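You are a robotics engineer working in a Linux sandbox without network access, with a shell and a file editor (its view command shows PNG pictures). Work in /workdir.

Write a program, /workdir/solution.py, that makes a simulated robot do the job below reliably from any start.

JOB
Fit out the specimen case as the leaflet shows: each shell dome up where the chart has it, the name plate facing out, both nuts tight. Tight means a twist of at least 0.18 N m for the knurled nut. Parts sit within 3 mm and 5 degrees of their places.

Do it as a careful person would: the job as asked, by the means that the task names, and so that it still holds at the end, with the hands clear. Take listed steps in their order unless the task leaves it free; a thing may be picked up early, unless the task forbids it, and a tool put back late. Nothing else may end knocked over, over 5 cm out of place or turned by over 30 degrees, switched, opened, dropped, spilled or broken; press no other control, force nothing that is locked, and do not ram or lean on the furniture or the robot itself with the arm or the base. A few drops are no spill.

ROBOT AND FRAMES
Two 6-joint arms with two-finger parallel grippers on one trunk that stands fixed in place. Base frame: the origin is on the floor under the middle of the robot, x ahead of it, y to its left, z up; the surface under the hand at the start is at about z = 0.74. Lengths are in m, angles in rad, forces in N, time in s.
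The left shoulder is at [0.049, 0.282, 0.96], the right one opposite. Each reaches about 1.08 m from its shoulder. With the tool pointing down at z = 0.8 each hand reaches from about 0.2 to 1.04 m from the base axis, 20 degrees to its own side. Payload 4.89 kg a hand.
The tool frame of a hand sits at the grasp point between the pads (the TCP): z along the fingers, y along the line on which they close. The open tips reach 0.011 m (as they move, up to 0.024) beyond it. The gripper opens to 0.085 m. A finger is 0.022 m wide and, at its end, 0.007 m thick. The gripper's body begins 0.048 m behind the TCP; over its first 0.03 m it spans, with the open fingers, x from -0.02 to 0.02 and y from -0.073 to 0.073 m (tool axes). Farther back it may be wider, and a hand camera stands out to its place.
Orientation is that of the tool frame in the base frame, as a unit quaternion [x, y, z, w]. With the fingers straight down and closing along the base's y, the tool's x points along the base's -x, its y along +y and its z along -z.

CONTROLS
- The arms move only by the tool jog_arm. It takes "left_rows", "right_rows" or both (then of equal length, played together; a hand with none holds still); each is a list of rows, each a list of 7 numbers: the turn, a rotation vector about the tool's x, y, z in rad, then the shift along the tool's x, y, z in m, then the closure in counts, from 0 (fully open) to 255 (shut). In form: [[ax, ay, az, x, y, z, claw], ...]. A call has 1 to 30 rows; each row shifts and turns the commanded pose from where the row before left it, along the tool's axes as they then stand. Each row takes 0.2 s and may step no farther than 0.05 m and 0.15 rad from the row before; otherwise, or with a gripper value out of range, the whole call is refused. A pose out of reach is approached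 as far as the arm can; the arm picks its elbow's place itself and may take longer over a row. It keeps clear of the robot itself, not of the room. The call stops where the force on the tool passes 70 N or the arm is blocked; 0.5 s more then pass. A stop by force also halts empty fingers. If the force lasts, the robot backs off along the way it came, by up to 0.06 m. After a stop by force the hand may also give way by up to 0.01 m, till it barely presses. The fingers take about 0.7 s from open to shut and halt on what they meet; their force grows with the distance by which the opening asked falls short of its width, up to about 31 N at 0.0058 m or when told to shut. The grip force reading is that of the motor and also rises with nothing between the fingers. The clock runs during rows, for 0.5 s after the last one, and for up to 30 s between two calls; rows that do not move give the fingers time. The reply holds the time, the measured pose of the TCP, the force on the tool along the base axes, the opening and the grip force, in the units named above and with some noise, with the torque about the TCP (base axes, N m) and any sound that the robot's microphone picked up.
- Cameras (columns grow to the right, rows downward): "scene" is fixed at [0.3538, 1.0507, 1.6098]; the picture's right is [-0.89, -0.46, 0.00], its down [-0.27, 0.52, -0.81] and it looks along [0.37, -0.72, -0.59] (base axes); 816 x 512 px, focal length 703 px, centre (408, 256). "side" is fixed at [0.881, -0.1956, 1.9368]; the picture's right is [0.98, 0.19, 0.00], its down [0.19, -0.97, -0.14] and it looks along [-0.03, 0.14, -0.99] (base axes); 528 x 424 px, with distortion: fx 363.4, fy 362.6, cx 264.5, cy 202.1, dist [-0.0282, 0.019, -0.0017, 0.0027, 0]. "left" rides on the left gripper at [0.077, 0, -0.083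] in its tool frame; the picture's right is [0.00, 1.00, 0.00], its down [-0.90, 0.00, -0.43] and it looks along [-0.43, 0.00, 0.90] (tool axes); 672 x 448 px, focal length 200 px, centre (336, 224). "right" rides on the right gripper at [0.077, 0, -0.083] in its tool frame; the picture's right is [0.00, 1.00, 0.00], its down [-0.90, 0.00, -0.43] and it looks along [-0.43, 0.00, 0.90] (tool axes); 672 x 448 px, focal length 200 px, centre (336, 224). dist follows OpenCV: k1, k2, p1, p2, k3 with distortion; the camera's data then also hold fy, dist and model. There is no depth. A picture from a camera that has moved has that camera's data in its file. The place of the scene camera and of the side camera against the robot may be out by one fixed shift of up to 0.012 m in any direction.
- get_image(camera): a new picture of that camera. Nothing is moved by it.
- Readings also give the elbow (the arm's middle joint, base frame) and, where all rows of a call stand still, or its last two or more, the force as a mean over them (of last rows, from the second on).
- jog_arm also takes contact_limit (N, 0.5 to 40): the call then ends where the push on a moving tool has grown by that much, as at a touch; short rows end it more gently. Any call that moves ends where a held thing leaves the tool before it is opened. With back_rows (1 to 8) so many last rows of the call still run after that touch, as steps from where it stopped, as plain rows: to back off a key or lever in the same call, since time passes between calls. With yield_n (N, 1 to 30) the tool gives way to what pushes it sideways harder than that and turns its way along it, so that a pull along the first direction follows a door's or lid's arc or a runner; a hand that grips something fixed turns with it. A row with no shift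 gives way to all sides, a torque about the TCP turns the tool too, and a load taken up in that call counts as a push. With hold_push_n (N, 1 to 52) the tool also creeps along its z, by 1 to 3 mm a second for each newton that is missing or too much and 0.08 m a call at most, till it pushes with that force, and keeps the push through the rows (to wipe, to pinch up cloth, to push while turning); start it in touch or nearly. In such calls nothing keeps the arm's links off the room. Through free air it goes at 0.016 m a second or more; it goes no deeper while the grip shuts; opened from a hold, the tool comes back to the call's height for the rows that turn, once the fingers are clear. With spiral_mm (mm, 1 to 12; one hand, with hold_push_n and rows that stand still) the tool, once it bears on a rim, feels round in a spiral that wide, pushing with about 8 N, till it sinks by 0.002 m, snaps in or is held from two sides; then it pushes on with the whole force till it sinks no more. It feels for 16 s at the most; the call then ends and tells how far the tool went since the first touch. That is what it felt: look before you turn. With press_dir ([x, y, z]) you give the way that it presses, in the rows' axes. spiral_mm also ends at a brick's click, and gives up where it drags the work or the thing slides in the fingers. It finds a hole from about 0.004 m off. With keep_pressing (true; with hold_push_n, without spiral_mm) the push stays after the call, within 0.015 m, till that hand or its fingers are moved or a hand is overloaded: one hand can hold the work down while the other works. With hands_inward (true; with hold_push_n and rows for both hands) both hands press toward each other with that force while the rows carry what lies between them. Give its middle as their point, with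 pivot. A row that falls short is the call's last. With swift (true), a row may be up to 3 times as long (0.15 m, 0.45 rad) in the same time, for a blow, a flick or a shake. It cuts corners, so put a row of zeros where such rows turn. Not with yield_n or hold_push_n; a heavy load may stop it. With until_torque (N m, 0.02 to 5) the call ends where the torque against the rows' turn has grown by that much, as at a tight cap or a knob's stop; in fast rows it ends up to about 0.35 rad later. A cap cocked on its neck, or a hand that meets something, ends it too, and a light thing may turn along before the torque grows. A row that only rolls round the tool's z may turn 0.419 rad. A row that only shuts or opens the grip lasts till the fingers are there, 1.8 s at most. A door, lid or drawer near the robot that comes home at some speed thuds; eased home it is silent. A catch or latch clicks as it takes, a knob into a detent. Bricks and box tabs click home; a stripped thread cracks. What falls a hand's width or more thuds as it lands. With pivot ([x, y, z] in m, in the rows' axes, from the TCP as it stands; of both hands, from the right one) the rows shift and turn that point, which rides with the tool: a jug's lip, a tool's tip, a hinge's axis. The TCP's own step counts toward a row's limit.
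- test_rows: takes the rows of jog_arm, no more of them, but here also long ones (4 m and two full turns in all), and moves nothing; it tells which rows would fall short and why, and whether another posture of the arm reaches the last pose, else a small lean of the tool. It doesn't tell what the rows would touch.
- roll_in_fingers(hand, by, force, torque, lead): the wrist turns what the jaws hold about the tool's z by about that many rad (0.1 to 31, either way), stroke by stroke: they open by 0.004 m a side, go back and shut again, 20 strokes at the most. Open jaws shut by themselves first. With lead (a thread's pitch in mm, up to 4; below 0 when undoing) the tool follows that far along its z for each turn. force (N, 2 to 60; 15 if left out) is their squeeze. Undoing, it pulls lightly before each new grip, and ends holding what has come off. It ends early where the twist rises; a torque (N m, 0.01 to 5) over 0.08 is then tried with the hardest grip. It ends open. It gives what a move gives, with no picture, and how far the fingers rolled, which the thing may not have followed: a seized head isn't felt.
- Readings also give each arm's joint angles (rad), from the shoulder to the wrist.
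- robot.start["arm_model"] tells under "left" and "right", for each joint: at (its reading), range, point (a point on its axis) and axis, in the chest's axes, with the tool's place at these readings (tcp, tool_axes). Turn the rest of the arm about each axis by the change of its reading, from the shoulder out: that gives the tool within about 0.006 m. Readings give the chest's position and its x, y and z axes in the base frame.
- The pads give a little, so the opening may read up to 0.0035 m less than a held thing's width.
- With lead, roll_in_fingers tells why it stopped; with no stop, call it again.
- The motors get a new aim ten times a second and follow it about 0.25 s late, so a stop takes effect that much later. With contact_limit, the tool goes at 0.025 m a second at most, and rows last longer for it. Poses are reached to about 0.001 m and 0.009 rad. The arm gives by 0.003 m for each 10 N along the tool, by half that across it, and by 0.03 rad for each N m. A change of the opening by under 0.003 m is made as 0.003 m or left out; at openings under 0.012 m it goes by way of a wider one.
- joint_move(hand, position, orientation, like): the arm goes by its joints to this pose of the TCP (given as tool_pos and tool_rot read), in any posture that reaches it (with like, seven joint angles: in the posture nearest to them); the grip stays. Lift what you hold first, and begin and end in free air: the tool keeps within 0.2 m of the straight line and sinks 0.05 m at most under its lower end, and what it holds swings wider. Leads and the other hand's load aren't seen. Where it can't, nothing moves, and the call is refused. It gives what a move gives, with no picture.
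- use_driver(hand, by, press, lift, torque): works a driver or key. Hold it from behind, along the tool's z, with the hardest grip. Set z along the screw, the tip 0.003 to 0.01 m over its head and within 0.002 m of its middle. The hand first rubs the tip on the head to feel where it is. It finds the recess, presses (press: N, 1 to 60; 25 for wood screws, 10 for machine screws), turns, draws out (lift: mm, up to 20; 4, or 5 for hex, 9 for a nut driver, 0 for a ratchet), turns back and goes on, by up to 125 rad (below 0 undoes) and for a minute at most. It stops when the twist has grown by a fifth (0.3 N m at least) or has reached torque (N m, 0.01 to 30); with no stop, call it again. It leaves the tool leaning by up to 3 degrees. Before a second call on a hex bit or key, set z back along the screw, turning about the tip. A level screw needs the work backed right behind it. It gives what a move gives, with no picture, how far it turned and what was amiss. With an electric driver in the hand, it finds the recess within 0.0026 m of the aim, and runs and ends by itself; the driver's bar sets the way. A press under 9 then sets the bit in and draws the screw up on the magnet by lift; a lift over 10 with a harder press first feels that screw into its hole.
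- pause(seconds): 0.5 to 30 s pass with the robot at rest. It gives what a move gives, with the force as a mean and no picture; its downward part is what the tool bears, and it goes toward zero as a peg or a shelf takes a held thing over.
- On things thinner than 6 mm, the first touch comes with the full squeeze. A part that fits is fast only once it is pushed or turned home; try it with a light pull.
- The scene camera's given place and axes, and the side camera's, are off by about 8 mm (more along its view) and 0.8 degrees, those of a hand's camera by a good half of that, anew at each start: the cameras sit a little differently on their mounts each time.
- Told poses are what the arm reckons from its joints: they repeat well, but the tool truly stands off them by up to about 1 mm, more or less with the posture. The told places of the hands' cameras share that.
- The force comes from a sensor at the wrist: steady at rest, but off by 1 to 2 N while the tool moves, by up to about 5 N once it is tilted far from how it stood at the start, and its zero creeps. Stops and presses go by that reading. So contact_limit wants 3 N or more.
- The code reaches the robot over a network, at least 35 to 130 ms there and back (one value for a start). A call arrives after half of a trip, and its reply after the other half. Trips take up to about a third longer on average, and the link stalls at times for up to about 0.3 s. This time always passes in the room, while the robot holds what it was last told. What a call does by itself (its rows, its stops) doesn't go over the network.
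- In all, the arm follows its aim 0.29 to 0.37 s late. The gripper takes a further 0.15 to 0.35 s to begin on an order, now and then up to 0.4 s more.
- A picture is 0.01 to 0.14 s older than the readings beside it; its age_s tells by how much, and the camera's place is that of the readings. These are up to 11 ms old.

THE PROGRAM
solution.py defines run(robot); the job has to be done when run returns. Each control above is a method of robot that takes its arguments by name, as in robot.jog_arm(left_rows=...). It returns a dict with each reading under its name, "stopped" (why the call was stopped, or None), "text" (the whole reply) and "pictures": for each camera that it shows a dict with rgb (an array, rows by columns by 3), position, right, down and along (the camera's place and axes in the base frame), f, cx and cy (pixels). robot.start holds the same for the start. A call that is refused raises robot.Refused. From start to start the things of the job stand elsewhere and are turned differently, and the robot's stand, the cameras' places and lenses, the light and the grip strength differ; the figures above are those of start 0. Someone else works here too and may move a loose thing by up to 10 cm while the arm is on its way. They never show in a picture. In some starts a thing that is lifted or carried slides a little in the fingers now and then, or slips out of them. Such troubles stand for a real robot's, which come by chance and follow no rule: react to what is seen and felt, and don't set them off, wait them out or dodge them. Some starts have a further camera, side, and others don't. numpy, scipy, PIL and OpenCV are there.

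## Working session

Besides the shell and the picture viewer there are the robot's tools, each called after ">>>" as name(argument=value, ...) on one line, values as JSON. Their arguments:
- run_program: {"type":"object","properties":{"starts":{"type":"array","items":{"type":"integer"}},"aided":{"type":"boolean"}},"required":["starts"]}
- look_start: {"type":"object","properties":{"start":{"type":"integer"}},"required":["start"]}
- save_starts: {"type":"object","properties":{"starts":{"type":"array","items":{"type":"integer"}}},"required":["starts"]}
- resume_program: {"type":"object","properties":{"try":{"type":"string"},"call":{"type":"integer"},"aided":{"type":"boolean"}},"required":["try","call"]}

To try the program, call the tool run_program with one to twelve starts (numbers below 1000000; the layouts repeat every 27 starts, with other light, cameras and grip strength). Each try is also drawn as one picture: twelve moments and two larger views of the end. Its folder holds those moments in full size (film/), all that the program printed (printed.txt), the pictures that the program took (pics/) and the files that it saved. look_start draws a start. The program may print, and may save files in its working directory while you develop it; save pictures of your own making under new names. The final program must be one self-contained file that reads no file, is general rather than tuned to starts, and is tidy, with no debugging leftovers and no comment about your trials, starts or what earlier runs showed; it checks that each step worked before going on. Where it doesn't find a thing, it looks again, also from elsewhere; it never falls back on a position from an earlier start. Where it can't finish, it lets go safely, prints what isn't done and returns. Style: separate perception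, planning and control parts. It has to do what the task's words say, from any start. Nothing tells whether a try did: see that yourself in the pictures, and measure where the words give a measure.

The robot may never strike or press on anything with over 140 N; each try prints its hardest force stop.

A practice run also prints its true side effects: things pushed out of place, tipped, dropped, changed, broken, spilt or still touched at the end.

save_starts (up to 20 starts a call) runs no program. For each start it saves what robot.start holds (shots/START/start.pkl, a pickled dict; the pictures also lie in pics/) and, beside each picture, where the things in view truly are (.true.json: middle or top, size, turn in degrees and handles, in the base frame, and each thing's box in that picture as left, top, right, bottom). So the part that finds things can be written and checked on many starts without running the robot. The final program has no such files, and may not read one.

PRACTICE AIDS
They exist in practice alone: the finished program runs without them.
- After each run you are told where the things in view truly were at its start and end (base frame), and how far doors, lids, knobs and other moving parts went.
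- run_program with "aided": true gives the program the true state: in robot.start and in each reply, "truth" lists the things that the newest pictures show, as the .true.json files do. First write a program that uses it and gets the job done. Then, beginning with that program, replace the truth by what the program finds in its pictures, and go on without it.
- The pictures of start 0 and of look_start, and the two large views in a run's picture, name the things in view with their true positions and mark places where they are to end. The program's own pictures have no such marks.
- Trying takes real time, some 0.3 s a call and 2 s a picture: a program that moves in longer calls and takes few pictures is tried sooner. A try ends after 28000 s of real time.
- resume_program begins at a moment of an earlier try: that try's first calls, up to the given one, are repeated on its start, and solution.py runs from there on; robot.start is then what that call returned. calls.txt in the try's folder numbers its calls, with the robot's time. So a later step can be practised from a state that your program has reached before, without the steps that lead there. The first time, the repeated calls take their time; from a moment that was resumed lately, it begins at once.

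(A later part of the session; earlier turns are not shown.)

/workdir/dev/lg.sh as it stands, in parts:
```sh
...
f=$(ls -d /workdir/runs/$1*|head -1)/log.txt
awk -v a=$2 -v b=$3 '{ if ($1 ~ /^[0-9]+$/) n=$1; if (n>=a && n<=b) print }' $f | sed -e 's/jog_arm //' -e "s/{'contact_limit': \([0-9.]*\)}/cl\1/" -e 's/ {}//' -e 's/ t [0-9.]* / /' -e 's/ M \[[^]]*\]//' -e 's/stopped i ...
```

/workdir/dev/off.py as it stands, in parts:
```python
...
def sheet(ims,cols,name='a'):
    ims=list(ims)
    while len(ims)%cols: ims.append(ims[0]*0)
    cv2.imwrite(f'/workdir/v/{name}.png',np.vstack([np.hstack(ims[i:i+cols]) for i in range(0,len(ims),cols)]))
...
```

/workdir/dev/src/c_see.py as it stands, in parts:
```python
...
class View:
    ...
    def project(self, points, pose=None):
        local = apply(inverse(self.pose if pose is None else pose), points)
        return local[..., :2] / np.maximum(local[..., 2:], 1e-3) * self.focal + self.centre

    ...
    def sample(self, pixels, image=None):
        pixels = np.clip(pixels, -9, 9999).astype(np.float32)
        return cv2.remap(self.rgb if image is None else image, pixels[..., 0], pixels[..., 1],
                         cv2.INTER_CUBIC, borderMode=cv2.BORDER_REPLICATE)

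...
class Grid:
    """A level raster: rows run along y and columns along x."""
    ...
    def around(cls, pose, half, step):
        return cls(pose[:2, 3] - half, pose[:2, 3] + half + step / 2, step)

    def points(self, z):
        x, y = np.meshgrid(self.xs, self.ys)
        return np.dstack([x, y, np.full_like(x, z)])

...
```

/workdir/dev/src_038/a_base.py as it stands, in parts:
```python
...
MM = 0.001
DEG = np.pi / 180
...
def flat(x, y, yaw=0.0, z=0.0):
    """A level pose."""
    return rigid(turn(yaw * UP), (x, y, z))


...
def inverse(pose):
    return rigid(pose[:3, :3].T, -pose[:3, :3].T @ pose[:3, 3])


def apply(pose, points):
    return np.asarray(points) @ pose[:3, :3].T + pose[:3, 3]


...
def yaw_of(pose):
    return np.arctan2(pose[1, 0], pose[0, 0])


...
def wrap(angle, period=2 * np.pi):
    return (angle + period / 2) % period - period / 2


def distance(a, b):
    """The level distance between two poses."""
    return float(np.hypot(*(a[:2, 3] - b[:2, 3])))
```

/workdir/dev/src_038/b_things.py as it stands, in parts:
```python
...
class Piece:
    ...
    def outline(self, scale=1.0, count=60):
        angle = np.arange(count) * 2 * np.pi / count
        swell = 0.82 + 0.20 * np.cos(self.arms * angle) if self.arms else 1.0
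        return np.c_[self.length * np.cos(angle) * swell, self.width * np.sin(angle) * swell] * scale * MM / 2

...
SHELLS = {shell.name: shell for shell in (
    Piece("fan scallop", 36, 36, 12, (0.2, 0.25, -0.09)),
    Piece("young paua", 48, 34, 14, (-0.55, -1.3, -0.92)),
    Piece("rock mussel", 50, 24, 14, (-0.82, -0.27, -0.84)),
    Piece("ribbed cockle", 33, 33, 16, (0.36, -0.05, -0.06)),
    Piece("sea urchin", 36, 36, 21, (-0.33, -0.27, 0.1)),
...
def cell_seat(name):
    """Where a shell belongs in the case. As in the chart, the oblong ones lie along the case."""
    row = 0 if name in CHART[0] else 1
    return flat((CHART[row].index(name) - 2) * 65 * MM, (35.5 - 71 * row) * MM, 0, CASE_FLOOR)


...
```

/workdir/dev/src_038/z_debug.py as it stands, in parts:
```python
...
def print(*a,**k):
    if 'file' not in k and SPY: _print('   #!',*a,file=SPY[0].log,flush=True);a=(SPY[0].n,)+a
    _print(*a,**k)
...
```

View /workdir/runs/038_start238/film.png

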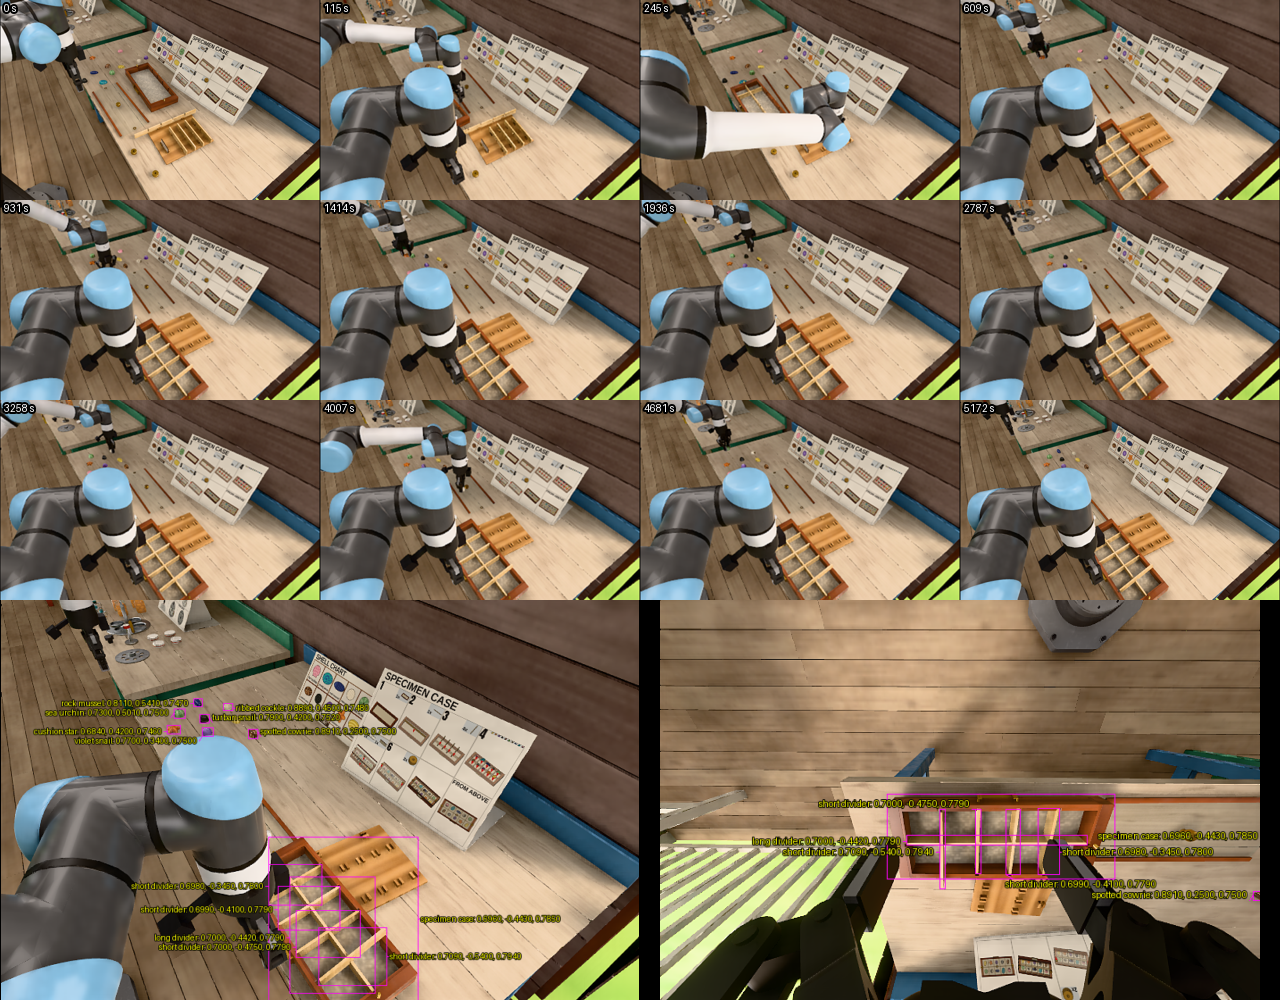

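```bash
cd /workdir/dev; sed -n 156,335p ../runs/038_start238/log.txt | sed -e 's/jog_arm //' -e "s/{'contact_limit': \([0-9.]*\)}/cl\1/" -e 's/ {}//' -e 's/ t [0-9.]* / /' -e 's/stopped in row \([0-9]*\) ([a-z]* hand): the force on the tool changed.*/TOUCH \1/' -e 's/stopped in row \([0-9]*\) ([a-z]* hand): the/STOP \1/' -e 's/ None.*//' -e 's/, /,/g' -e 's/\] \[[^]]*\] F/] F/' | grep -v get_image | cut -c1-140
```

```text
116 right 15 [0.8608,-0.4488,0.832] F [0.2,-0.1,-0.2] M [-0.02,0.03,0.02] gap 0.085 0.1
   # rack fit (864.0 -401.6 748.0 yaw -95.36) 0.92
118 right 3 [0.8634,-0.4182,0.8032] F [0.3,0.3,0.0] M [-0.06,0.06,0.02] gap 0.0175 0.1
119 right 6 cl4.0 [0.8633,-0.4182,0.7805] F [0.8,-0.1,0.2] M [0.0,0.11,0.03] gap 0.0175 0.1
120 right 1 [0.8633,-0.4183,0.7805] F [0.2,-0.1,0.1] M [0.0,0.03,0.02] gap 0.0047 24.7
121 right 2 [0.8633,-0.4185,0.7956] F [0.4,0.8,0.0] M [-0.13,0.05,0.0] gap 0.0047 24.4
122 right 25 [0.7164,-0.0076,0.8361] F [-0.1,-0.5,0.2] M [0.06,-0.01,0.01] gap 0.0047 24.6
123 right 3 cl8 [0.7165,-0.008,0.8225] F [0.0,0.0,0.0] M [0.0,-0.01,0.03] gap 0.0047 24.2
   # refit case False (699.5 -50.0 740.1 yaw -89.16) 0.84 361 moved 0.33
   # part (-0.1 0.5 41.7 yaw -0.11) 0.76 50 grip (17.8 -0.1 32.8 yaw -179.85) tilt [ 0.06 -0.12]
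125 right 13 cl6 [0.7166,-0.0081,0.8104] F [-0.1,-0.1,0.5] M [0.02,-0.02,0.02] gap 0.0047 24.3 TOUCH 8
126 right 3 [0.717,-0.0171,0.815] F [0.2,0.6,-0.1] M [-0.08,0.03,0.01] gap 0.0047 25.2
   # refit case False (699.6 -49.9 740.3 yaw -89.16) 0.84 328 moved 0.17
   # part (0.4 0.2 34.6 yaw -0.11) 0.76 50 grip (17.5 -0.1 32.4 yaw -179.85) tilt [-0.04 -0.01]
128 right 2 [0.7168,-0.0168,0.8089] F [0.3,0.1,0.3] M [-0.06,0.0,-0.01] gap 0.0047 24.6
129 right 28 [0.7156,-0.0168,0.8064] F [2.3,1.5,-0.3] M [0.02,0.04,-0.01] gap 0.0047 24.4
130 right 13 [0.7179,-0.0182,0.8045] F [1.0,-1.4,0.0] M [-0.07,0.03,-0.02] gap 0.0047 24.7
131 right 8 cl8 [0.7173,-0.0178,0.7804] F [0.1,-0.4,2.1] M [-0.03,0.09,0.0] gap 0.0047 24.3 TOUCH 8
   # left 0.00 grip (18.2 -0.7 32.4 yaw 179.97)
132 right 1 [0.7173,-0.0179,0.7803] F [0.6,0.1,0.3] M [-0.01,0.1,0.03] gap 0.016 0.1
133 right 2 [0.7174,-0.0183,0.8199] F [0.0,-0.1,-0.5] M [-0.01,-0.01,-0.01] gap 0.016 0.0
   # DONE short divider 2
134 right 15 [0.9018,-0.453,0.8311] F [0.3,0.5,0.4] M [-0.08,0.06,0.02] gap 0.0846 0.0
   # rack fit (906.4 -405.7 748.0 yaw -95.36) 0.93
136 right 3 [0.9051,-0.4218,0.8027] F [0.2,-0.2,0.5] M [-0.01,0.03,0.03] gap 0.0179 0.1
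137 right 6 cl4.0 [0.9054,-0.4221,0.7803] F [0.2,0.0,0.3] M [-0.03,0.05,0.02] gap 0.0179 0.0
138 right 1 [0.9055,-0.4221,0.7804] F [-0.2,-0.4,0.5] M [0.01,-0.01,0.03] gap 0.0047 24.9
139 right 2 [0.9055,-0.4221,0.7953] F [0.3,0.1,-0.8] M [-0.04,0.03,0.01] gap 0.0047 24.6
140 right 24 [0.7169,-0.073,0.8357] F [0.2,-0.2,-0.2] M [0.02,0.03,0.02] gap 0.0047 24.5
141 right 3 cl8 [0.7168,-0.0729,0.8229] F [0.4,0.1,-0.1] M [-0.02,0.07,0.05] gap 0.0047 24.7
   # refit case False (700.2 -51.0 740.1 yaw -89.20) 0.81 340 moved 1.27
   # part (-1.7 1.9 42.1 yaw 1.01) 0.58 50 grip (18.0 -1.0 32.8 yaw 178.83) tilt [-0.23  0.04]
143 right 1 [0.7183,-0.0751,0.8228] F [0.2,0.1,0.3] M [-0.04,0.04,0.0] gap 0.0047 24.6
   # refit case False (700.5 -51.2 740.0 yaw -89.17) 0.83 344 moved 0.39
   # part (-0.5 0.2 42.0 yaw -0.02) 0.62 50 grip (17.9 -1.0 32.8 yaw 178.86) tilt [-0.22  0.01]
145 right 13 cl6 [0.7181,-0.0752,0.8103] F [0.1,0.3,0.0] M [-0.07,-0.01,0.02] gap 0.0047 24.3 TOUCH 8
146 right 3 [0.7185,-0.0841,0.8148] F [0.0,0.4,0.0] M [-0.07,-0.01,0.01] gap 0.0047 24.4
   # refit case False (700.5 -50.8 740.2 yaw -89.19) 0.82 294 moved 0.38
   # part (-0.3 -0.1 34.5 yaw 0.02) 0.62 50 grip (18.0 -1.0 32.3 yaw 178.82) tilt [ 0.01 -0.13]
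148 right 2 [0.7185,-0.0842,0.8099] F [-0.6,0.9,2.6] M [-0.15,-0.14,0.03] gap 0.0047 24.3
149 right 28 [0.7179,-0.0844,0.8085] F [2.9,0.9,3.9] M [-0.06,-0.17,0.08] gap 0.0051 24.0
150 right 13 [0.7197,-0.085,0.8065] F [1.0,-1.0,4.4] M [-0.13,-0.1,-0.02] gap 0.0047 24.4
151 right 8 cl8 [0.7195,-0.0849,0.8063] F [0.0,0.7,0.2] M [-0.12,0.0,0.02] gap 0.0047 23.9 TOUCH 3
   # left 25.96 grip (18.6 -1.9 58.3 yaw 178.85)
152 right 28 [0.718,-0.0843,0.8057] F [4.5,0.9,3.0] M [-0.03,-0.08,0.06] gap 0.0047 24.6
153 right 13 [0.7192,-0.085,0.8032] F [1.7,-0.7,3.2] M [-0.08,-0.16,-0.02] gap 0.0047 24.3
154 right 7 cl8 [0.7192,-0.0849,0.803] F [2.0,0.3,-0.6] M [0.0,0.03,0.01] gap 0.0047 23.8 TOUCH 3
   # left 22.63 grip (18.3 -1.9 55.0 yaw 178.85)
155 right 28 [0.7184,-0.0847,0.8028] F [4.2,0.6,6.2] M [-0.06,0.24,0.01] gap 0.0047 24.4
156 right 13 [0.7185,-0.0849,0.8026] F [-1.5,-1.1,11.2] M [-0.08,0.29,0.01] gap 0.0047 24.2
157 right 7 cl8 [0.7185,-0.085,0.8022] F [1.7,0.6,0.1] M [-0.09,0.0,0.03] gap 0.0047 24.5 TOUCH 3
   # left 21.97 grip (17.6 -2.0 54.2 yaw 178.85)
   #! short divider 3: a divider didn't go down into its slots
158 left 2 [0.5606,0.5003,0.9796] F [-1.0,0.2,-0.1] M [-0.03,-0.14,0.02] gap 0.085 0.1
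159 right 1 [0.7185,-0.085,0.8023] F [0.0,-0.3,0.1] M [-0.02,0.15,0.02] gap 0.0047 24.7
160 right 25 [0.7206,-0.5406,0.8369] F [-0.1,0.3,0.1] M [-0.05,0.0,0.01] gap 0.0047 24.5
161 right 5 cl8 [0.7207,-0.5404,0.8151] F [-0.4,0.1,-0.5] M [-0.03,-0.04,0.04] gap 0.0047 24.4
162 right 28 cl3 [0.7207,-0.5402,0.7819] F [0.5,0.3,-0.7] M [-0.07,0.08,0.01] gap 0.0047 24.4 TOUCH 15
163 right 1 [0.7206,-0.5404,0.7826] F [0.8,0.0,-0.5] M [-0.01,0.13,0.02] gap 0.0101 0.0
164 right 2 [0.7208,-0.5406,0.8308] F [0.6,0.1,-0.9] M [-0.02,0.1,0.01] gap 0.0101 0.0
165 right 12 [0.7769,-0.1523,0.8572] F [0.4,0.3,-0.1] M [-0.07,0.07,0.02] gap 0.0846 0.2
   # refit case False (699.7 -51.4 740.1 yaw -89.25) 0.88 243 moved 0.96
167 right 12 [0.7803,-0.5396,0.8574] F [-0.1,0.0,0.1] M [-0.01,-0.01,0.0] gap 0.0846 0.0
169 right 5 [0.7798,-0.4499,0.8318] F [0.2,0.3,-0.8] M [-0.06,0.02,0.02] gap 0.0846 0.1
171 right 7 [0.7789,-0.6299,0.8321] F [0.3,0.0,0.1] M [-0.01,0.04,0.01] gap 0.0846 0.0
173 right 5 [0.7099,-0.5397,0.8326] F [0.4,0.1,-0.4] M [-0.04,0.06,0.01] gap 0.0846 0.0
   # fallen 0 0.51 (707.4 -540.6 766.4 yaw -0.32) tilt [ 1.72 -0.26  0.  ] from (702.8 -539.7 750.2 yaw 0.83)
175 right 3 [0.7245,-0.5407,0.7966] F [0.4,0.0,0.5] M [-0.01,0.07,0.01] gap 0.0179 0.1
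176 right 6 cl4.0 [0.7246,-0.5406,0.7728] F [0.5,0.3,0.2] M [-0.06,0.07,0.01] gap 0.0179 0.1
177 right 1 [0.7246,-0.5406,0.7727] F [0.5,0.0,0.2] M [0.0,0.07,0.0] gap 0.0047 24.9
178 right 2 [0.7248,-0.5405,0.7878] F [0.6,-0.2,-0.7] M [-0.01,0.07,0.0] gap 0.0047 24.6
179 right 27 [0.7172,-0.0754,0.8362] F [0.7,0.2,0.0] M [-0.03,0.11,0.02] gap 0.0047 24.4
180 right 3 cl8 [0.7171,-0.0754,0.8223] F [0.2,0.1,0.0] M [-0.05,0.03,0.02] gap 0.0047 24.3
   # refit case False (699.8 -51.6 740.0 yaw -89.25) 0.82 346 moved 0.17
   # part (-4.0 0.2 41.4 yaw 0.90) 0.48 50 grip (21.1 -1.0 32.8 yaw 178.85) tilt [ 0.21 -0.14]
182 right 1 [0.7206,-0.0762,0.8212] F [-0.1,0.2,-0.1] M [-0.05,-0.01,0.04] gap 0.0047 24.5
   # refit case False (700.0 -51.6 740.0 yaw -89.24) 0.81 344 moved 0.22
   # part (-0.7 -0.3 40.3 yaw -0.32) 0.60 52 grip (21.1 -0.8 32.8 yaw 179.09) tilt [ 0.23 -0.13]
184 right 13 cl6 [0.7204,-0.0763,0.8105] F [0.0,0.3,0.9] M [-0.05,0.0,0.04] gap 0.0047 24.2 TOUCH 7
185 right 3 [0.7213,-0.0852,0.8147] F [0.5,0.4,-0.2] M [-0.09,0.09,0.03] gap 0.0047 24.3
   # refit case False (699.7 -51.7 740.1 yaw -89.20) 0.86 302 moved 0.30
   # part (0.2 -0.3 34.1 yaw 0.47) 0.52 52 grip (21.0 -1.2 32.5 yaw 178.68) tilt [ 0.03 -0.17]
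187 right 1 [0.7204,-0.0849,0.8143] F [0.3,0.0,0.1] M [-0.04,0.07,0.01] gap 0.0047 24.4
   # refit case False (699.7 -51.5 740.0 yaw -89.27) 0.82 302 moved 0.22
   # part (-1.2 -0.5 33.7 yaw -1.37) 0.83 52 grip (21.6 -0.1 32.5 yaw -179.86) tilt [ 0.04 -0.17]
189 right 1 [0.721,-0.0838,0.8144] F [0.2,-0.1,0.2] M [-0.02,0.03,0.02] gap 0.0047 24.5
   # refit case False (699.6 -51.5 740.2 yaw -89.25) 0.86 305 moved 0.05
   # part (-0.9 0.1 33.8 yaw -0.08) 0.88 52 grip (21.9 -0.1 32.5 yaw -179.83) tilt [ 0.05 -0.17]
191 right 1 [0.721,-0.0839,0.8144] F [0.3,-0.1,-0.1] M [-0.04,0.07,0.03] gap 0.0047 24.2
   # refit case False (699.6 -51.4 740.1 yaw -89.26) 0.82 304 moved 0.11
   # part (-0.8 -0.1 33.8 yaw -0.09) 0.90 52 grip (21.9 -0.1 32.5 yaw -179.84) tilt [ 0.05 -0.18]
193 right 1 [0.721,-0.0838,0.8144] F [0.1,-0.2,-0.1] M [-0.01,0.02,0.01] gap 0.0047 24.0
194 right 2 [0.7218,-0.0845,0.8085] F [0.6,0.0,0.4] M [0.0,0.1,0.03] gap 0.0047 24.7
195 right 28 [0.721,-0.0838,0.8066] F [2.5,0.6,0.1] M [0.05,-0.06,-0.06] gap 0.0047 24.4
196 right 13 [0.7217,-0.0847,0.805] F [1.5,-1.4,-0.8] M [-0.12,0.01,0.03] gap 0.0047 24.4
197 right 8 cl8 [0.7214,-0.0846,0.7805] F [0.7,-0.6,0.3] M [0.01,0.04,0.04] gap 0.0047 24.5 TOUCH 8
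   # left -0.04 grip (21.3 -0.9 32.5 yaw -179.94)
198 right 1 [0.7214,-0.0845,0.7804] F [0.7,-0.2,0.0] M [0.01,0.12,0.02] gap 0.016 0.1
199 right 2 [0.7218,-0.0845,0.8208] F [0.6,0.2,-0.6] M [-0.06,0.09,0.01] gap 0.016 0.1
   # DONE short divider 3
200 right 15 [0.9432,-0.4571,0.8316] F [0.2,0.5,-0.4] M [-0.08,0.04,0.01] gap 0.0846 0.1
   # rack fit (948.2 -409.3 748.0 yaw -95.32) 0.93
202 right 3 [0.9463,-0.4264,0.8034] F [0.3,0.0,-0.4] M [-0.01,0.06,0.0] gap 0.0175 0.0
203 right 6 cl4.0 [0.9465,-0.427,0.7805] F [0.6,0.3,0.1] M [-0.05,0.11,0.03] gap 0.0175 0.1
204 right 1 [0.9465,-0.427,0.7802] F [0.2,0.7,-0.1] M [-0.11,0.04,0.04] gap 0.0047 23.9
205 right 2 [0.9463,-0.4267,0.7953] F [0.1,0.2,-1.0] M [-0.03,0.02,0.01] gap 0.0047 24.5
206 right 24 [0.7176,-0.1396,0.8359] F [0.0,0.2,0.0] M [-0.04,0.0,0.02] gap 0.0047 23.9
207 right 3 cl8 [0.7176,-0.1399,0.8223] F [0.2,-0.4,-0.5] M [0.03,0.04,0.0] gap 0.0047 24.5
   # refit case False (700.1 -52.9 739.9 yaw -89.09) 0.82 261 moved 1.53
   # part (-2.5 2.0 41.4 yaw 0.80) 0.42 50 grip (18.7 -1.1 32.8 yaw 178.76) tilt [-0.09 -0.15]
209 right 1 [0.7198,-0.1424,0.8223] F [0.0,0.1,-0.4] M [-0.05,0.02,0.01] gap 0.0047 24.5
   # refit case False (700.3 -52.8 739.7 yaw -89.13) 0.86 260 moved 0.25
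   # part (-0.5 -0.7 41.4 yaw -1.61) 0.90 50 grip (18.7 -0.1 32.8 yaw -179.85) tilt [-0.09 -0.16]
211 right 1 [0.7204,-0.1418,0.8225] F [-0.3,0.3,0.1] M [-0.07,-0.02,0.02] gap 0.0047 24.2
   # refit case False (700.5 -53.1 739.9 yaw -89.11) 0.83 264 moved 0.32
   # part (-0.0 -0.4 41.6 yaw -0.16) 0.84 50 grip (18.7 -0.1 32.8 yaw -179.78) tilt [-0.09 -0.18]
213 right 13 cl6 [0.7207,-0.1415,0.8104] F [-0.1,0.1,-0.2] M [-0.05,0.01,0.03] gap 0.0047 25.0 TOUCH 8
214 right 3 [0.7204,-0.1504,0.8139] F [-0.1,0.7,-0.3] M [-0.11,0.0,0.0] gap 0.0047 24.7
   # refit case False (700.3 -52.8 739.9 yaw -89.09) 0.88 221 moved 0.38
   # part (0.0 0.2 33.4 yaw 1.36) 0.44 50 grip (18.6 -1.1 32.4 yaw 178.72) tilt [ 0.03 -0.19]
216 right 1 [0.7199,-0.1512,0.814] F [0.3,0.4,-0.5] M [-0.08,0.03,0.01] gap 0.0047 24.3
   # refit case False (700.3 -52.7 739.9 yaw -89.11) 0.79 223 moved 0.13
   # part (-0.4 -0.2 33.5 yaw -0.14) 0.64 50 grip (18.6 -1.1 32.4 yaw 178.70) tilt [ 0.03 -0.2 ]
218 right 2 [0.72,-0.1513,0.8101] F [-0.3,-0.4,3.0] M [0.01,0.0,0.03] gap 0.0047 24.7
219 right 28 [0.7203,-0.1512,0.808] F [1.0,0.3,5.4] M [-0.05,-0.22,0.1] gap 0.0051 24.5
220 right 13 [0.7202,-0.1516,0.8067] F [0.8,-1.5,3.5] M [-0.09,-0.25,0.01] gap 0.0047 24.8
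221 right 8 cl8 [0.7198,-0.1516,0.8032] F [-0.1,0.2,1.2] M [-0.05,0.27,0.01] gap 0.0047 24.3 TOUCH 3
   # left 22.65 grip (18.0 -1.7 55.2 yaw 178.65)
222 right 28 [0.7189,-0.1513,0.8029] F [3.0,0.3,6.9] M [0.0,0.33,0.03] gap 0.0047 24.6
223 right 13 [0.7197,-0.1513,0.8029] F [-0.5,0.0,10.0] M [-0.06,-0.08,0.04] gap 0.0047 24.3
224 right 7 cl8 [0.7197,-0.1513,0.8027] F [0.8,0.3,0.1] M [-0.05,-0.1,0.05] gap 0.0047 23.9 TOUCH 3
   # left 22.26 grip (17.9 -1.4 54.7 yaw 178.76)
225 right 28 [0.7191,-0.1518,0.8026] F [3.6,0.5,5.6] M [0.01,0.16,0.03] gap 0.0047 24.5
226 right 13 [0.7196,-0.1517,0.8024] F [-3.1,-0.9,13.5] M [-0.09,0.21,0.06] gap 0.0047 24.0
227 right 7 cl8 [0.7196,-0.1519,0.8012] F [0.6,0.0,-1.9] M [0.01,-0.06,0.01] gap 0.0047 23.9 TOUCH 3
   # left 20.76 grip (17.8 -2.0 53.2 yaw 178.65)
   #! short divider 4: a divider didn't go down into its slots
228 left 2 [0.5604,0.5003,0.9796] F [-0.6,0.4,-0.3] M [-0.07,-0.09,0.01] gap 0.085 0.1
229 right 1 [0.7196,-0.1519,0.8014] F [-0.4,0.0,-2.6] M [-0.01,-0.08,0.03] gap 0.0047 24.4
230 right 22 [0.7282,-0.5404,0.839] F [-0.4,0.4,-0.3] M [-0.07,-0.05,0.01] gap 0.0047 24.1
231 right 5 cl8 [0.7285,-0.5399,0.8148] F [0.1,0.1,0.1] M [-0.02,0.04,0.03] gap 0.0047 24.4
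232 right 28 cl3 [0.7286,-0.5408,0.8126] F [0.3,-0.2,-0.4] M [0.04,0.02,0.02] gap 0.0047 24.6 TOUCH 3
233 right 1 [0.7292,-0.5399,0.8125] F [0.2,-0.1,-0.4] M [-0.02,0.03,0.0] gap 0.0101 0.1
234 right 2 [0.729,-0.5399,0.8427] F [0.6,0.5,-0.5] M [-0.1,0.1,0.0] gap 0.0101 0.0
235 right 12 [0.7757,-0.1516,0.856] F [1.1,-0.1,0.1] M [-0.02,0.16,0.01] gap 0.0846 0.0
   # refit case False (701.6 -51.7 741.9 yaw -88.98) 0.22 248 moved 1.68
   # refit case True (722.2 -90.6 740.0 yaw -94.11) 0.28 390 moved 43.81
   #! short divider 4: the case is not where it was
237 left 2 [0.5603,0.5005,0.9797] F [-1.1,0.6,-0.6] M [-0.07,-0.16,0.01] gap 0.085 0.1
238 right 2 [0.777,-0.1522,0.8864] F [-0.3,-0.2,-0.1] M [0.0,-0.04,-0.01] gap 0.0846 0.1
239 right 3 [0.7772,-0.1529,0.8566] F [-0.3,0.1,0.0] M [-0.04,-0.03,0.02] gap 0.0846 0.1
   # refit case False (701.9 -51.6 740.7 yaw -88.53) 0.18 247 moved 1.88
   # refit case True (722.4 -91.6 740.3 yaw -93.95) 0.30 382 moved 44.76
   #! short divider 4: the case is not where it was
```

```bash
cd /workdir/dev; sed -n 27,55p ../runs/038_start238/log.txt | sed -e 's/jog_arm //' -e 's/ {}//' -e 's/ t [0-9.]* / /' -e 's/ None.*//' -e 's/, /,/g' -e 's/\] \[[^]]*\] F/] F/' | grep -v get_image | cut -c1-130 | head -12; grep -E "^(229|230|231|232|233) " ../runs/038_start238/log.txt | cut -c150-420
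python3 - <<'E'
import glob,re,numpy as np
A=[]
for f in glob.glob('/workdir/runs/03[5678]*/log.txt'):
    for l in open(f):
        m=re.match(r'\s+# part \(.*?\) (\S+) (\d+) grip \((\S+) (\S+) (\S+) yaw (\S+)\)',l)
        if m and abs(abs(float(m[6]))-180)<5 and float(m[5])<36: A.append((float(m[1]),int(m[2]),float(m[3]),float(m[4]),(float(m[6]))%360-180,int(f.split('start')[1][:3])))
A=np.array(A);print(len(A))
for lo,hi in((0,.5),(.5,.65),(.65,.75),(.75,1.1)):
    B=A[(A[:,0]>=lo)&(A[:,0]<hi)];print(lo,hi,len(B),'y',np.round(np.quantile(B[:,3],[0,.02,.16,.5,.84,.98,1]),2),'yaw',np.round(np.quantile(B[:,4],[0,.02,.16,.5,.84,.98,1]),2))
for s in np.unique(A[:,5])[::2]:
    B=A[(A[:,5]==s)&(A[:,0]>.7)&(A[:,1]<70)]
    if len(B): print(int(s),len(B),np.round([np.median(B[:,3]),B[:,3].std(),np.median(B[:,4]),B[:,4].std()],2),end=' | ')
E
```

```text
21 left 11 [0.5603,0.5002,0.9789] F [0.1,0.1,-0.5] M [-0.01,0.0,0.02] gap 0.085 0.0
22 right 15 [0.7752,-0.0507,0.848] F [0.6,0.6,-0.3] M [-0.1,0.08,0.01] gap 0.085 0.2
   # refit lid False (698.6 -51.6 739.7 yaw -89.26) 0.77 194 moved 0.78
   # refit lid True (698.6 -51.6 739.7 yaw -89.26) 0.78 194 moved 0.79
24 right 6 [0.6926,-0.0518,0.7982] F [1.0,0.5,1.4] M [-0.07,0.18,0.01] gap 0.0406 0.0
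25 right 11 {'contact_limit': 4.0} [0.6938,-0.052,0.7737] F [0.5,-0.1,1.0] M [0.01,0.1,0.03] gap 0.0406 0.0
26 right 1 [0.6938,-0.0518,0.7728] F [0.5,0.7,0.7] M [0.0,0.16,0.0] gap 0.0226 26.2
27 right 16 [0.7147,-0.2711,0.8389] F [0.9,0.6,-2.6] M [-0.09,0.17,0.0] gap 0.0226 27.1
28 left 16 [0.9135,0.121,0.8557] F [-0.1,0.4,-0.1] M [-0.05,-0.02,0.01] gap 0.085 0.2
   # refit case False (915.3 -4.3 739.8 yaw -94.99) 0.86 323 moved 0.53
30 left 14 [0.8456,0.0539,0.8156] F [-0.1,0.0,0.3] M [0.0,-0.03,0.01] gap 0.0293 0.2
31 left 13 {'contact_limit': 4.0} [0.8455,0.0542,0.7855] F [-0.4,0.0,0.3] M [0.0,-0.06,0.01] gap 0.0293 0.1
ight joints allow a turn about the tool's z of: [2.793, -3.142]
| right joints allow a turn about the tool's z of: [3.316, -2.618]
0047 24.4 None | right joints allow a turn about the tool's z of: [3.316, -2.618]
0.0047 24.6 stopped in row 3 (right hand): the force on the tool changed by as much as was asked; the commanded pose now lies on the row's line, as far along as the tool got | right joints allow a turn about the tool's z of: [3.316, -2.618] stopped in row 3 (right hand):
ight joints allow a turn about the tool's z of: [3.316, -2.618]
761
0 0.5 15 y [-2.3  -2.24 -1.2  -0.1   0.38  0.67  0.7 ] yaw [-1.28 -1.27 -0.9  -0.01  0.52  0.71  0.74]
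0.5 0.65 45 y [-1.2  -1.11 -0.4   0.    0.7   0.9   0.9 ] yaw [-1.32 -1.3  -0.51 -0.01  0.54  0.74  0.76]
0.65 0.75 51 y [-0.5 -0.4 -0.2  0.   0.6  1.4  1.4] yaw [-0.66 -0.59 -0.16  0.04  0.49  1.17  1.19]
0.75 1.1 650 y [-0.5 -0.4 -0.2  0.   0.2  0.4  0.7] yaw [-0.44 -0.21 -0.09  0.05  0.18  0.36  0.58]
200 11 [0.2  0.07 0.12 0.05] | 202 11 [-0.2   0.04  0.05  0.02] | 204 17 [-0.1   0.    0.12  0.02] | 206 8 [0.2  0.35 0.01 0.23] | 208 12 [0.1  0.1  0.02 0.09] | 210 12 [ 0.1   0.05 -0.03  0.02] | 212 16 [0.   0.   0.22 0.01] | 214 12 [0.2  0.06 0.17 0.05] | 216 17 [0.1  0.05 0.03 0.02] | 218 7 [ 0.1   0.28 -0.07  0.19] | 220 15 [-0.2   0.06 -0.04  0.04] | 222 12 [-0.1   0.05  0.08  0.03] | 224 3 [1.4  0.71 0.98 0.7 ] | 227 12 [0.1  0.05 0.09 0.06] | 229 14 [0.3  0.13 0.31 0.12] | 231 25 [-0.4   0.08 -0.06  0.07] | 233 14 [-0.1   0.15 -0.01  0.11] | 235 14 [-0.1   0.06 -0.06  0.03] | 237 9 [0.1  0.06 0.08 0.01] | 239 11 [-0.2   0.04 -0.03  0.03] | 241 10 [0.1  0.12 0.1  0.09] | 243 4 [ 0.25  0.4  -0.09  0.12] | 245 12 [0.1  0.08 0.13 0.05] | 268 15 [0.1  0.06 0.26 0.03] | 
```

```bash
cd /workdir/dev; python3 - <<'E'
import glob,re,collections
n=0
for f in sorted(glob.glob('/workdir/runs/03[25678]*/log.txt')):
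    seq=[]
    for l in open(f):
        m=re.match(r'\s+# left (\S+) grip \((\S+) (\S+)',l)
        if m: seq.append(round(float(m[1])))
        elif ('DONE' in l or '#!' in l) and seq:
            n+=1
            if len(seq)>1: print(f.split('/')[3],seq,l.strip()[:50])
            seq=[]
print(n)
E
grep -n "cowrie" ../runs/038_start242/log.txt | cut -c1-200;  grep -n "star" ../runs/038_start246/log.txt ../runs/038_start242/log.txt -h| cut -c1-200; cat check.py | cut -c1-200
```

```text
032_start119 [28, 28, 28] #! long divider: a divider didn't go down into its
032_start119 [28, 27, 24] #! short divider 1: a divider didn't go down into 
032_start119 [23, 18, 15] #! short divider 2: a divider didn't go down into 
032_start119 [17, 15, 13] #! short divider 2: a divider didn't go down into 
032_start119 [23, 23, -5] # DONE short divider 3
036_start215 [13, 2] # DONE short divider 2
037_start224 [29, 29, 28] #! long: a divider didn't go down into its slots
037_start231 [12, 12, 11] #! short 4: a divider didn't go down into its slot
037_start231 [12, 12, 11] #! short 4: a divider didn't go down into its slot
037_start231 [12, 11, 11] #! short 4: a divider didn't go down into its slot
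037_start231 [25, 12, 11] #! short 4: a divider didn't go down into its slot
037_start232 [8, 8, 7] #! long: a divider didn't go down into its slots
037_start233 [30, 30, 30] #! long: a divider didn't go down into its slots
038_start238 [26, 23, 22] #! short divider 3: a divider didn't go down into 
038_start238 [23, 22, 21] #! short divider 4: a divider didn't go down into 
038_start268 [14, -1] # DONE long divider
304
94:   # found False fan scallop (814.0 438.0 740.0 yaw 0.00) young paua (982.0 306.0 740.0 yaw 0.00) rock mussel (686.0 394.0 740.0 yaw 0.00) ribbed cockle (878.0 502.0 740.0 yaw 0.00) sea urchin (934
335:   # sight spotted cowrie 0.02 (818.0 313.6 740.0 yaw 164.00) 0.89 in case (-323.8 86.3 0.0 yaw -105.16) TRUE (-323.2 86.3 0.0 yaw 75.84) tilt 0
355:   # sight spotted cowrie 0.02 (693.8 120.8 748.0 yaw 98.00) 0.99 in case (-128.9 -35.0 8.0 yaw -171.14) TRUE (-128.1 -35.8 8.0 yaw 1.86) tilt 0
371:   # sight spotted cowrie 0.02 (693.4 121.5 748.0 yaw 86.00) 0.98 in case (-129.8 -35.5 8.0 yaw 176.87) TRUE (-129.3 -35.8 8.0 yaw -7.13) tilt 0
372:   # DONE placing the spotted cowrie
552:   # sight spotted cowrie 0.02 (693.4 120.3 748.0 yaw 86.00) 0.90 in case (-130.1 -35.4 8.0 yaw 176.39) TRUE (-129.8 -35.8 8.0 yaw -7.61) tilt 0
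553:   # DONE checking the spotted cowrie
94:   # found False fan scallop (966.0 244.0 740.0 yaw 0.00) young paua (906.0 374.0 740.0 yaw 0.00) rock mussel (780.0 244.0 740.0 yaw 0.00) ribbed cockle (630.0 288.0 740.0 yaw 0.00) sea urchin (800
270:   # sight cushion star 0.02 (821.8 320.6 740.0 yaw 49.00) 0.91 in case (-326.7 118.9 0.0 yaw 137.72) TRUE (-327.0 119.1 0.0 yaw 137.72) tilt 0
289:   # sight cushion star 0.02 (676.3 -74.4 748.0 yaw 6.00) 1.13 in case (64.6 -34.7 8.0 yaw 94.81) TRUE (65.2 -34.0 8.0 yaw 94.81) tilt 0
290:   # DONE placing the cushion star
521:   # sight cushion star 0.02 (676.9 -75.4 748.0 yaw 6.00) 1.12 in case (64.5 -34.7 8.0 yaw 94.65) TRUE (64.2 -32.6 8.0 yaw 94.65) tilt 0
522:   # DONE checking the cushion star
94:   # found False fan scallop (814.0 438.0 740.0 yaw 0.00) young paua (982.0 306.0 740.0 yaw 0.00) rock mussel (686.0 394.0 740.0 yaw 0.00) ribbed cockle (878.0 502.0 740.0 yaw 0.00) sea urchin (934
265:   # sight cushion star 0.02 (905.0 293.4 740.0 yaw 3.00) 0.90 in case (-305.0 173.9 0.0 yaw 93.84) TRUE (-302.6 174.9 0.0 yaw 21.84) tilt 0
284:   # sight cushion star 0.02 (690.6 -73.9 748.0 yaw 40.00) 1.11 in case (65.3 -35.1 8.0 yaw 130.81) TRUE (67.5 -35.7 8.0 yaw -13.19) tilt 0
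285:   # DONE placing the cushion star
537:   # sight cushion star 0.02 (692.4 -75.3 748.0 yaw 40.00) 1.11 in case (65.1 -35.0 8.0 yaw 130.38) TRUE (66.9 -35.4 8.0 yaw -13.62) tilt 0
538:   # DONE checking the cushion star
# python3 check.py 027  -> errors of the parts against their seats, from the logged truth
from off import *
for run in sorted(glob.glob(f'/workdir/runs/{sys.argv[1]}*')):
    for which in sys.argv[2:] or ['final']:
        try: T=json.load(open(run+f'/{which}.json'))
        except Exception: print(run[-9:],'none');continue
        if not T: continue
        P=lambda t: flat(*t['centre'][:2],t['yaw']*DEG,t['foot_top_z'][0])
        c=[t for t in T if t['name']=='specimen case'][0];C=P(c)@flat(0,3*MM)
        sh=[np.array(t['centre'][:2]) for t in T if t['name']=='short divider']
        sh=[p for p in sh if np.hypot(*(p-C[:2,3]))<.11]
        if len(sh)==4:
            u=C[:2,0];sh.sort(key=lambda p:p@u);d=(sh[3]-sh[0])*3+(sh[2]-sh[1]);C=flat(*(np.mean(sh,0)+C[:2,3])/2,np.arctan2(d[1],d[0])*.5+.5*(yaw_of(C) if abs(yaw_of(C))<3 else 0),TABLE)
        out=[]
        for t in T:
            o=inverse(C)@P(t)
            if t['name'] in SHELLS:
                o=inverse(cell_seat(t['name']))@o;e=np.hypot(*o[:2,3])/MM;y=wrap(yaw_of(o),np.pi)/DEG
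                out.append('%s %.1f'%(t['name'].split()[1][:4]+('T' if 'turban' in t['name'] else ''),e)+('/%d'%round(y) if SHELLS[t['name']].oblong else '')+('!' if e>3 or SHELLS[t['name']].oblong an
            elif t['name']!='specimen case':
                seats={'long divider':[SEAT_LONG],'short divider':SEAT_SHORTS,'name plate':[SEAT_PLATE]}[t['name']]
                e=min(np.linalg.norm((inverse(s)@o)[:3,3]) for s in seats)/MM
                if e>2 or t['tilt']: out.append('%s %.1f tilt %s!'%(t['name'],e,t['tilt']))
        print(run.split('_')[-1][5:],' '.join(out))
```

```bash
cd /workdir/dev; cat > ys.py <<'E'
from dr import *
def rows(pat='03[68]'):
    R=[]
    for run in sorted(glob.glob(f'/workdir/runs/{pat}_*')):
        seen={}
        if '238' in run: continue
        for l in open(run+'/log.txt'):
            m=re.match(r'(\d+) get_image (\w+)',l)
            if m and m[2]!='scene': last=int(m[1])
            m=re.match(r'\s+# sight (.*?) 0.02 \((\S+) (\S+) (\S+) yaw (\S+)\) (\S+) in case \((\S+) (\S+) (\S+) yaw (\S+)\) TRUE \((\S+) (\S+) (\S+) yaw (\S+)\) tilt (\S+)',l)
            if m and float(m[6])>.5 and abs(float(m[9])-8)<1 and abs(float(m[7]))<160 and float(m[15])<3:
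                v=[float(x) for x in m.groups()[1:]];k=seen[m[1]]=seen.get(m[1],-1)+1
                world=flat(v[0]*MM,v[1]*MM,v[3]*DEG,v[2]*MM);loc=flat(v[5]*MM,v[6]*MM,v[8]*DEG,v[7]*MM)
                R.append(dict(run=run,n=last,name=m[1],k=k,world=world,loc=loc,true=flat(v[9]*MM,v[10]*MM,v[12]*DEG,v[11]*MM),case=world@inverse(loc)))
    return R
if __name__=='__main__':
    R=rows()
    for name,s in SHELLS.items():
        A=[r for r in R if r['name']==name]
        if not A: continue
        seat=cell_seat(name)
        e=np.array([distance(r['loc'],r['true']) for r in A])/MM;p=np.array([distance(r['true'],seat) for r in A if r['k']==0])/MM
        print(name,len(A),'sight rms %.1f max %.1f'%(np.sqrt((e**2).mean()),e.max()),'first placing',np.sort(np.round(p,1))[-6:],'rms %.1f'%np.sqrt((p**2).mean()))
        if s.oblong:
            print('   yaw sight err',np.sort(np.round([wrap(yaw_of(r['loc'])-yaw_of(r['true']),np.pi)/DEG for r in A]).astype(int)))
            print('   first true/seen',' '.join('%d/%d'%(round(wrap(yaw_of(r['true']),np.pi)/DEG),round(wrap(yaw_of(r['loc']),np.pi)/DEG)) for r in A if r['k']==0))
E
python3 ys.py
```

```text
fan scallop 47 sight rms 0.9 max 1.8 first placing [1.6 1.8 2.  2.  3.1 5.7] rms 1.8
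young paua 48 sight rms 1.0 max 2.0 first placing [1.5 1.6 1.6 1.6 1.8 1.9] rms 1.2
   yaw sight err [-3 -2 -1 -1 -1 -1 -1 -1  0  0  0  0  0  0  0  0  0  0  0  0  0  0  0  0
  0  1  1  1  1  1  1  1  1  1  1  1  1  1  1  1  1  1  1  2  2  2  2  2]
   first true/seen 0/0 -3/-4 1/1 -4/-2 -1/0 1/0 0/0 0/0 -1/-1 2/4 0/-1 0/1 -1/0 1/-1 0/1 1/2 -6/-7 -3/-2 1/3 2/3 -1/0 -1/-1 -1/-1
rock mussel 48 sight rms 0.9 max 2.0 first placing [1.3 1.5 1.7 2.  2.  2.3] rms 1.1
   yaw sight err [-1 -1 -1  0  0  0  0  0  0  0  0  0  0  0  0  0  0  0  0  0  0  0  0  0
  0  0  0  0  0  0  0  0  0  0  0  0  0  1  1  1  1  1  1  1  3  3  5  5]
   first true/seen 1/1 1/1 1/1 0/0 1/0 1/4 0/0 0/1 1/1 1/1 -1/-1 1/1 0/-1 1/0 2/2 1/1 1/1 0/0 0/0 -1/4 0/0 1/1 0/0
ribbed cockle 48 sight rms 1.1 max 2.4 first placing [1.7 1.8 1.8 1.8 2.2 2.6] rms 1.3
sea urchin 46 sight rms 0.8 max 1.6 first placing [1.3 1.3 1.4 1.5 2.1 2.3] rms 1.1
spotted cowrie 55 sight rms 0.8 max 1.8 first placing [1.3 1.5 1.6 1.7 1.9 2. ] rms 1.1
   yaw sight err [-3 -3 -3 -2 -1 -1 -1  0  0  0  0  0  0  0  0  0  0  0  0  0  0  0  1  1
  1  1  1  1  1  1  1  1  1  1  1  2  2  2  2  2  2  2  2  3  3  3  4  4
  4  5  5  6  6  7  7]
   first true/seen -1/1 3/3 1/3 2/3 2/2 4/3 1/1 -2/0 -2/5 -5/-4 -3/-2 -2/-5 -2/-2 1/0 -1/-1 -1/-1 3/3 2/9 3/7 -2/1 2/2 1/3 -1/2
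turban snail 44 sight rms 1.0 max 2.2 first placing [1.6 1.6 1.7 1.7 1.9 2. ] rms 1.3
violet snail 46 sight rms 1.0 max 2.0 first placing [1.7 1.7 1.9 2.1 2.1 2.9] rms 1.4
cushion star 47 sight rms 2.0 max 3.0 first placing [2.1 2.1 2.2 2.5 2.5 2.5] rms 1.7
```

```bash
cd /workdir/dev; cat > ys2.py <<'E'
from ys import *
R=[r for r in rows() if r['name'] in('spotted cowrie','rock mussel')]
for r in R: r['e']=wrap(yaw_of(r['loc'])-yaw_of(r['true']),np.pi)/DEG
R.sort(key=lambda r:-abs(r['e']));ims=[]
for r in R[:12]:
    v=WV(r['run'],r['n']);s=SHELLS[r['name']];g=Grid.around(r['world'],.036,.0003);z=r['world'][2,3]+.3*s.height*MM
    im=v.sample(v.project(g.points(z)))[:,:,::-1];im=np.clip(im*(170/np.quantile(im,.7)),0,255).astype(np.uint8).copy()
    for P,c in((r['world'],(0,0,255)),(r['case']@r['true'],(0,255,0))):
        for p in apply(P,np.c_[s.outline(1,40),np.zeros(40)]): cv2.circle(im,tuple(np.round((p[:2]-g.low)/g.step).astype(int)),1,c,-1)
    cv2.putText(im,'%s %.0f'%(r['run'][-3:],r['e']),(3,18),0,.6,(255,255,0),2);ims.append(im[:240,:240])
sheet(ims,6)
E
python3 ys2.py
```

```text
(no output)
```

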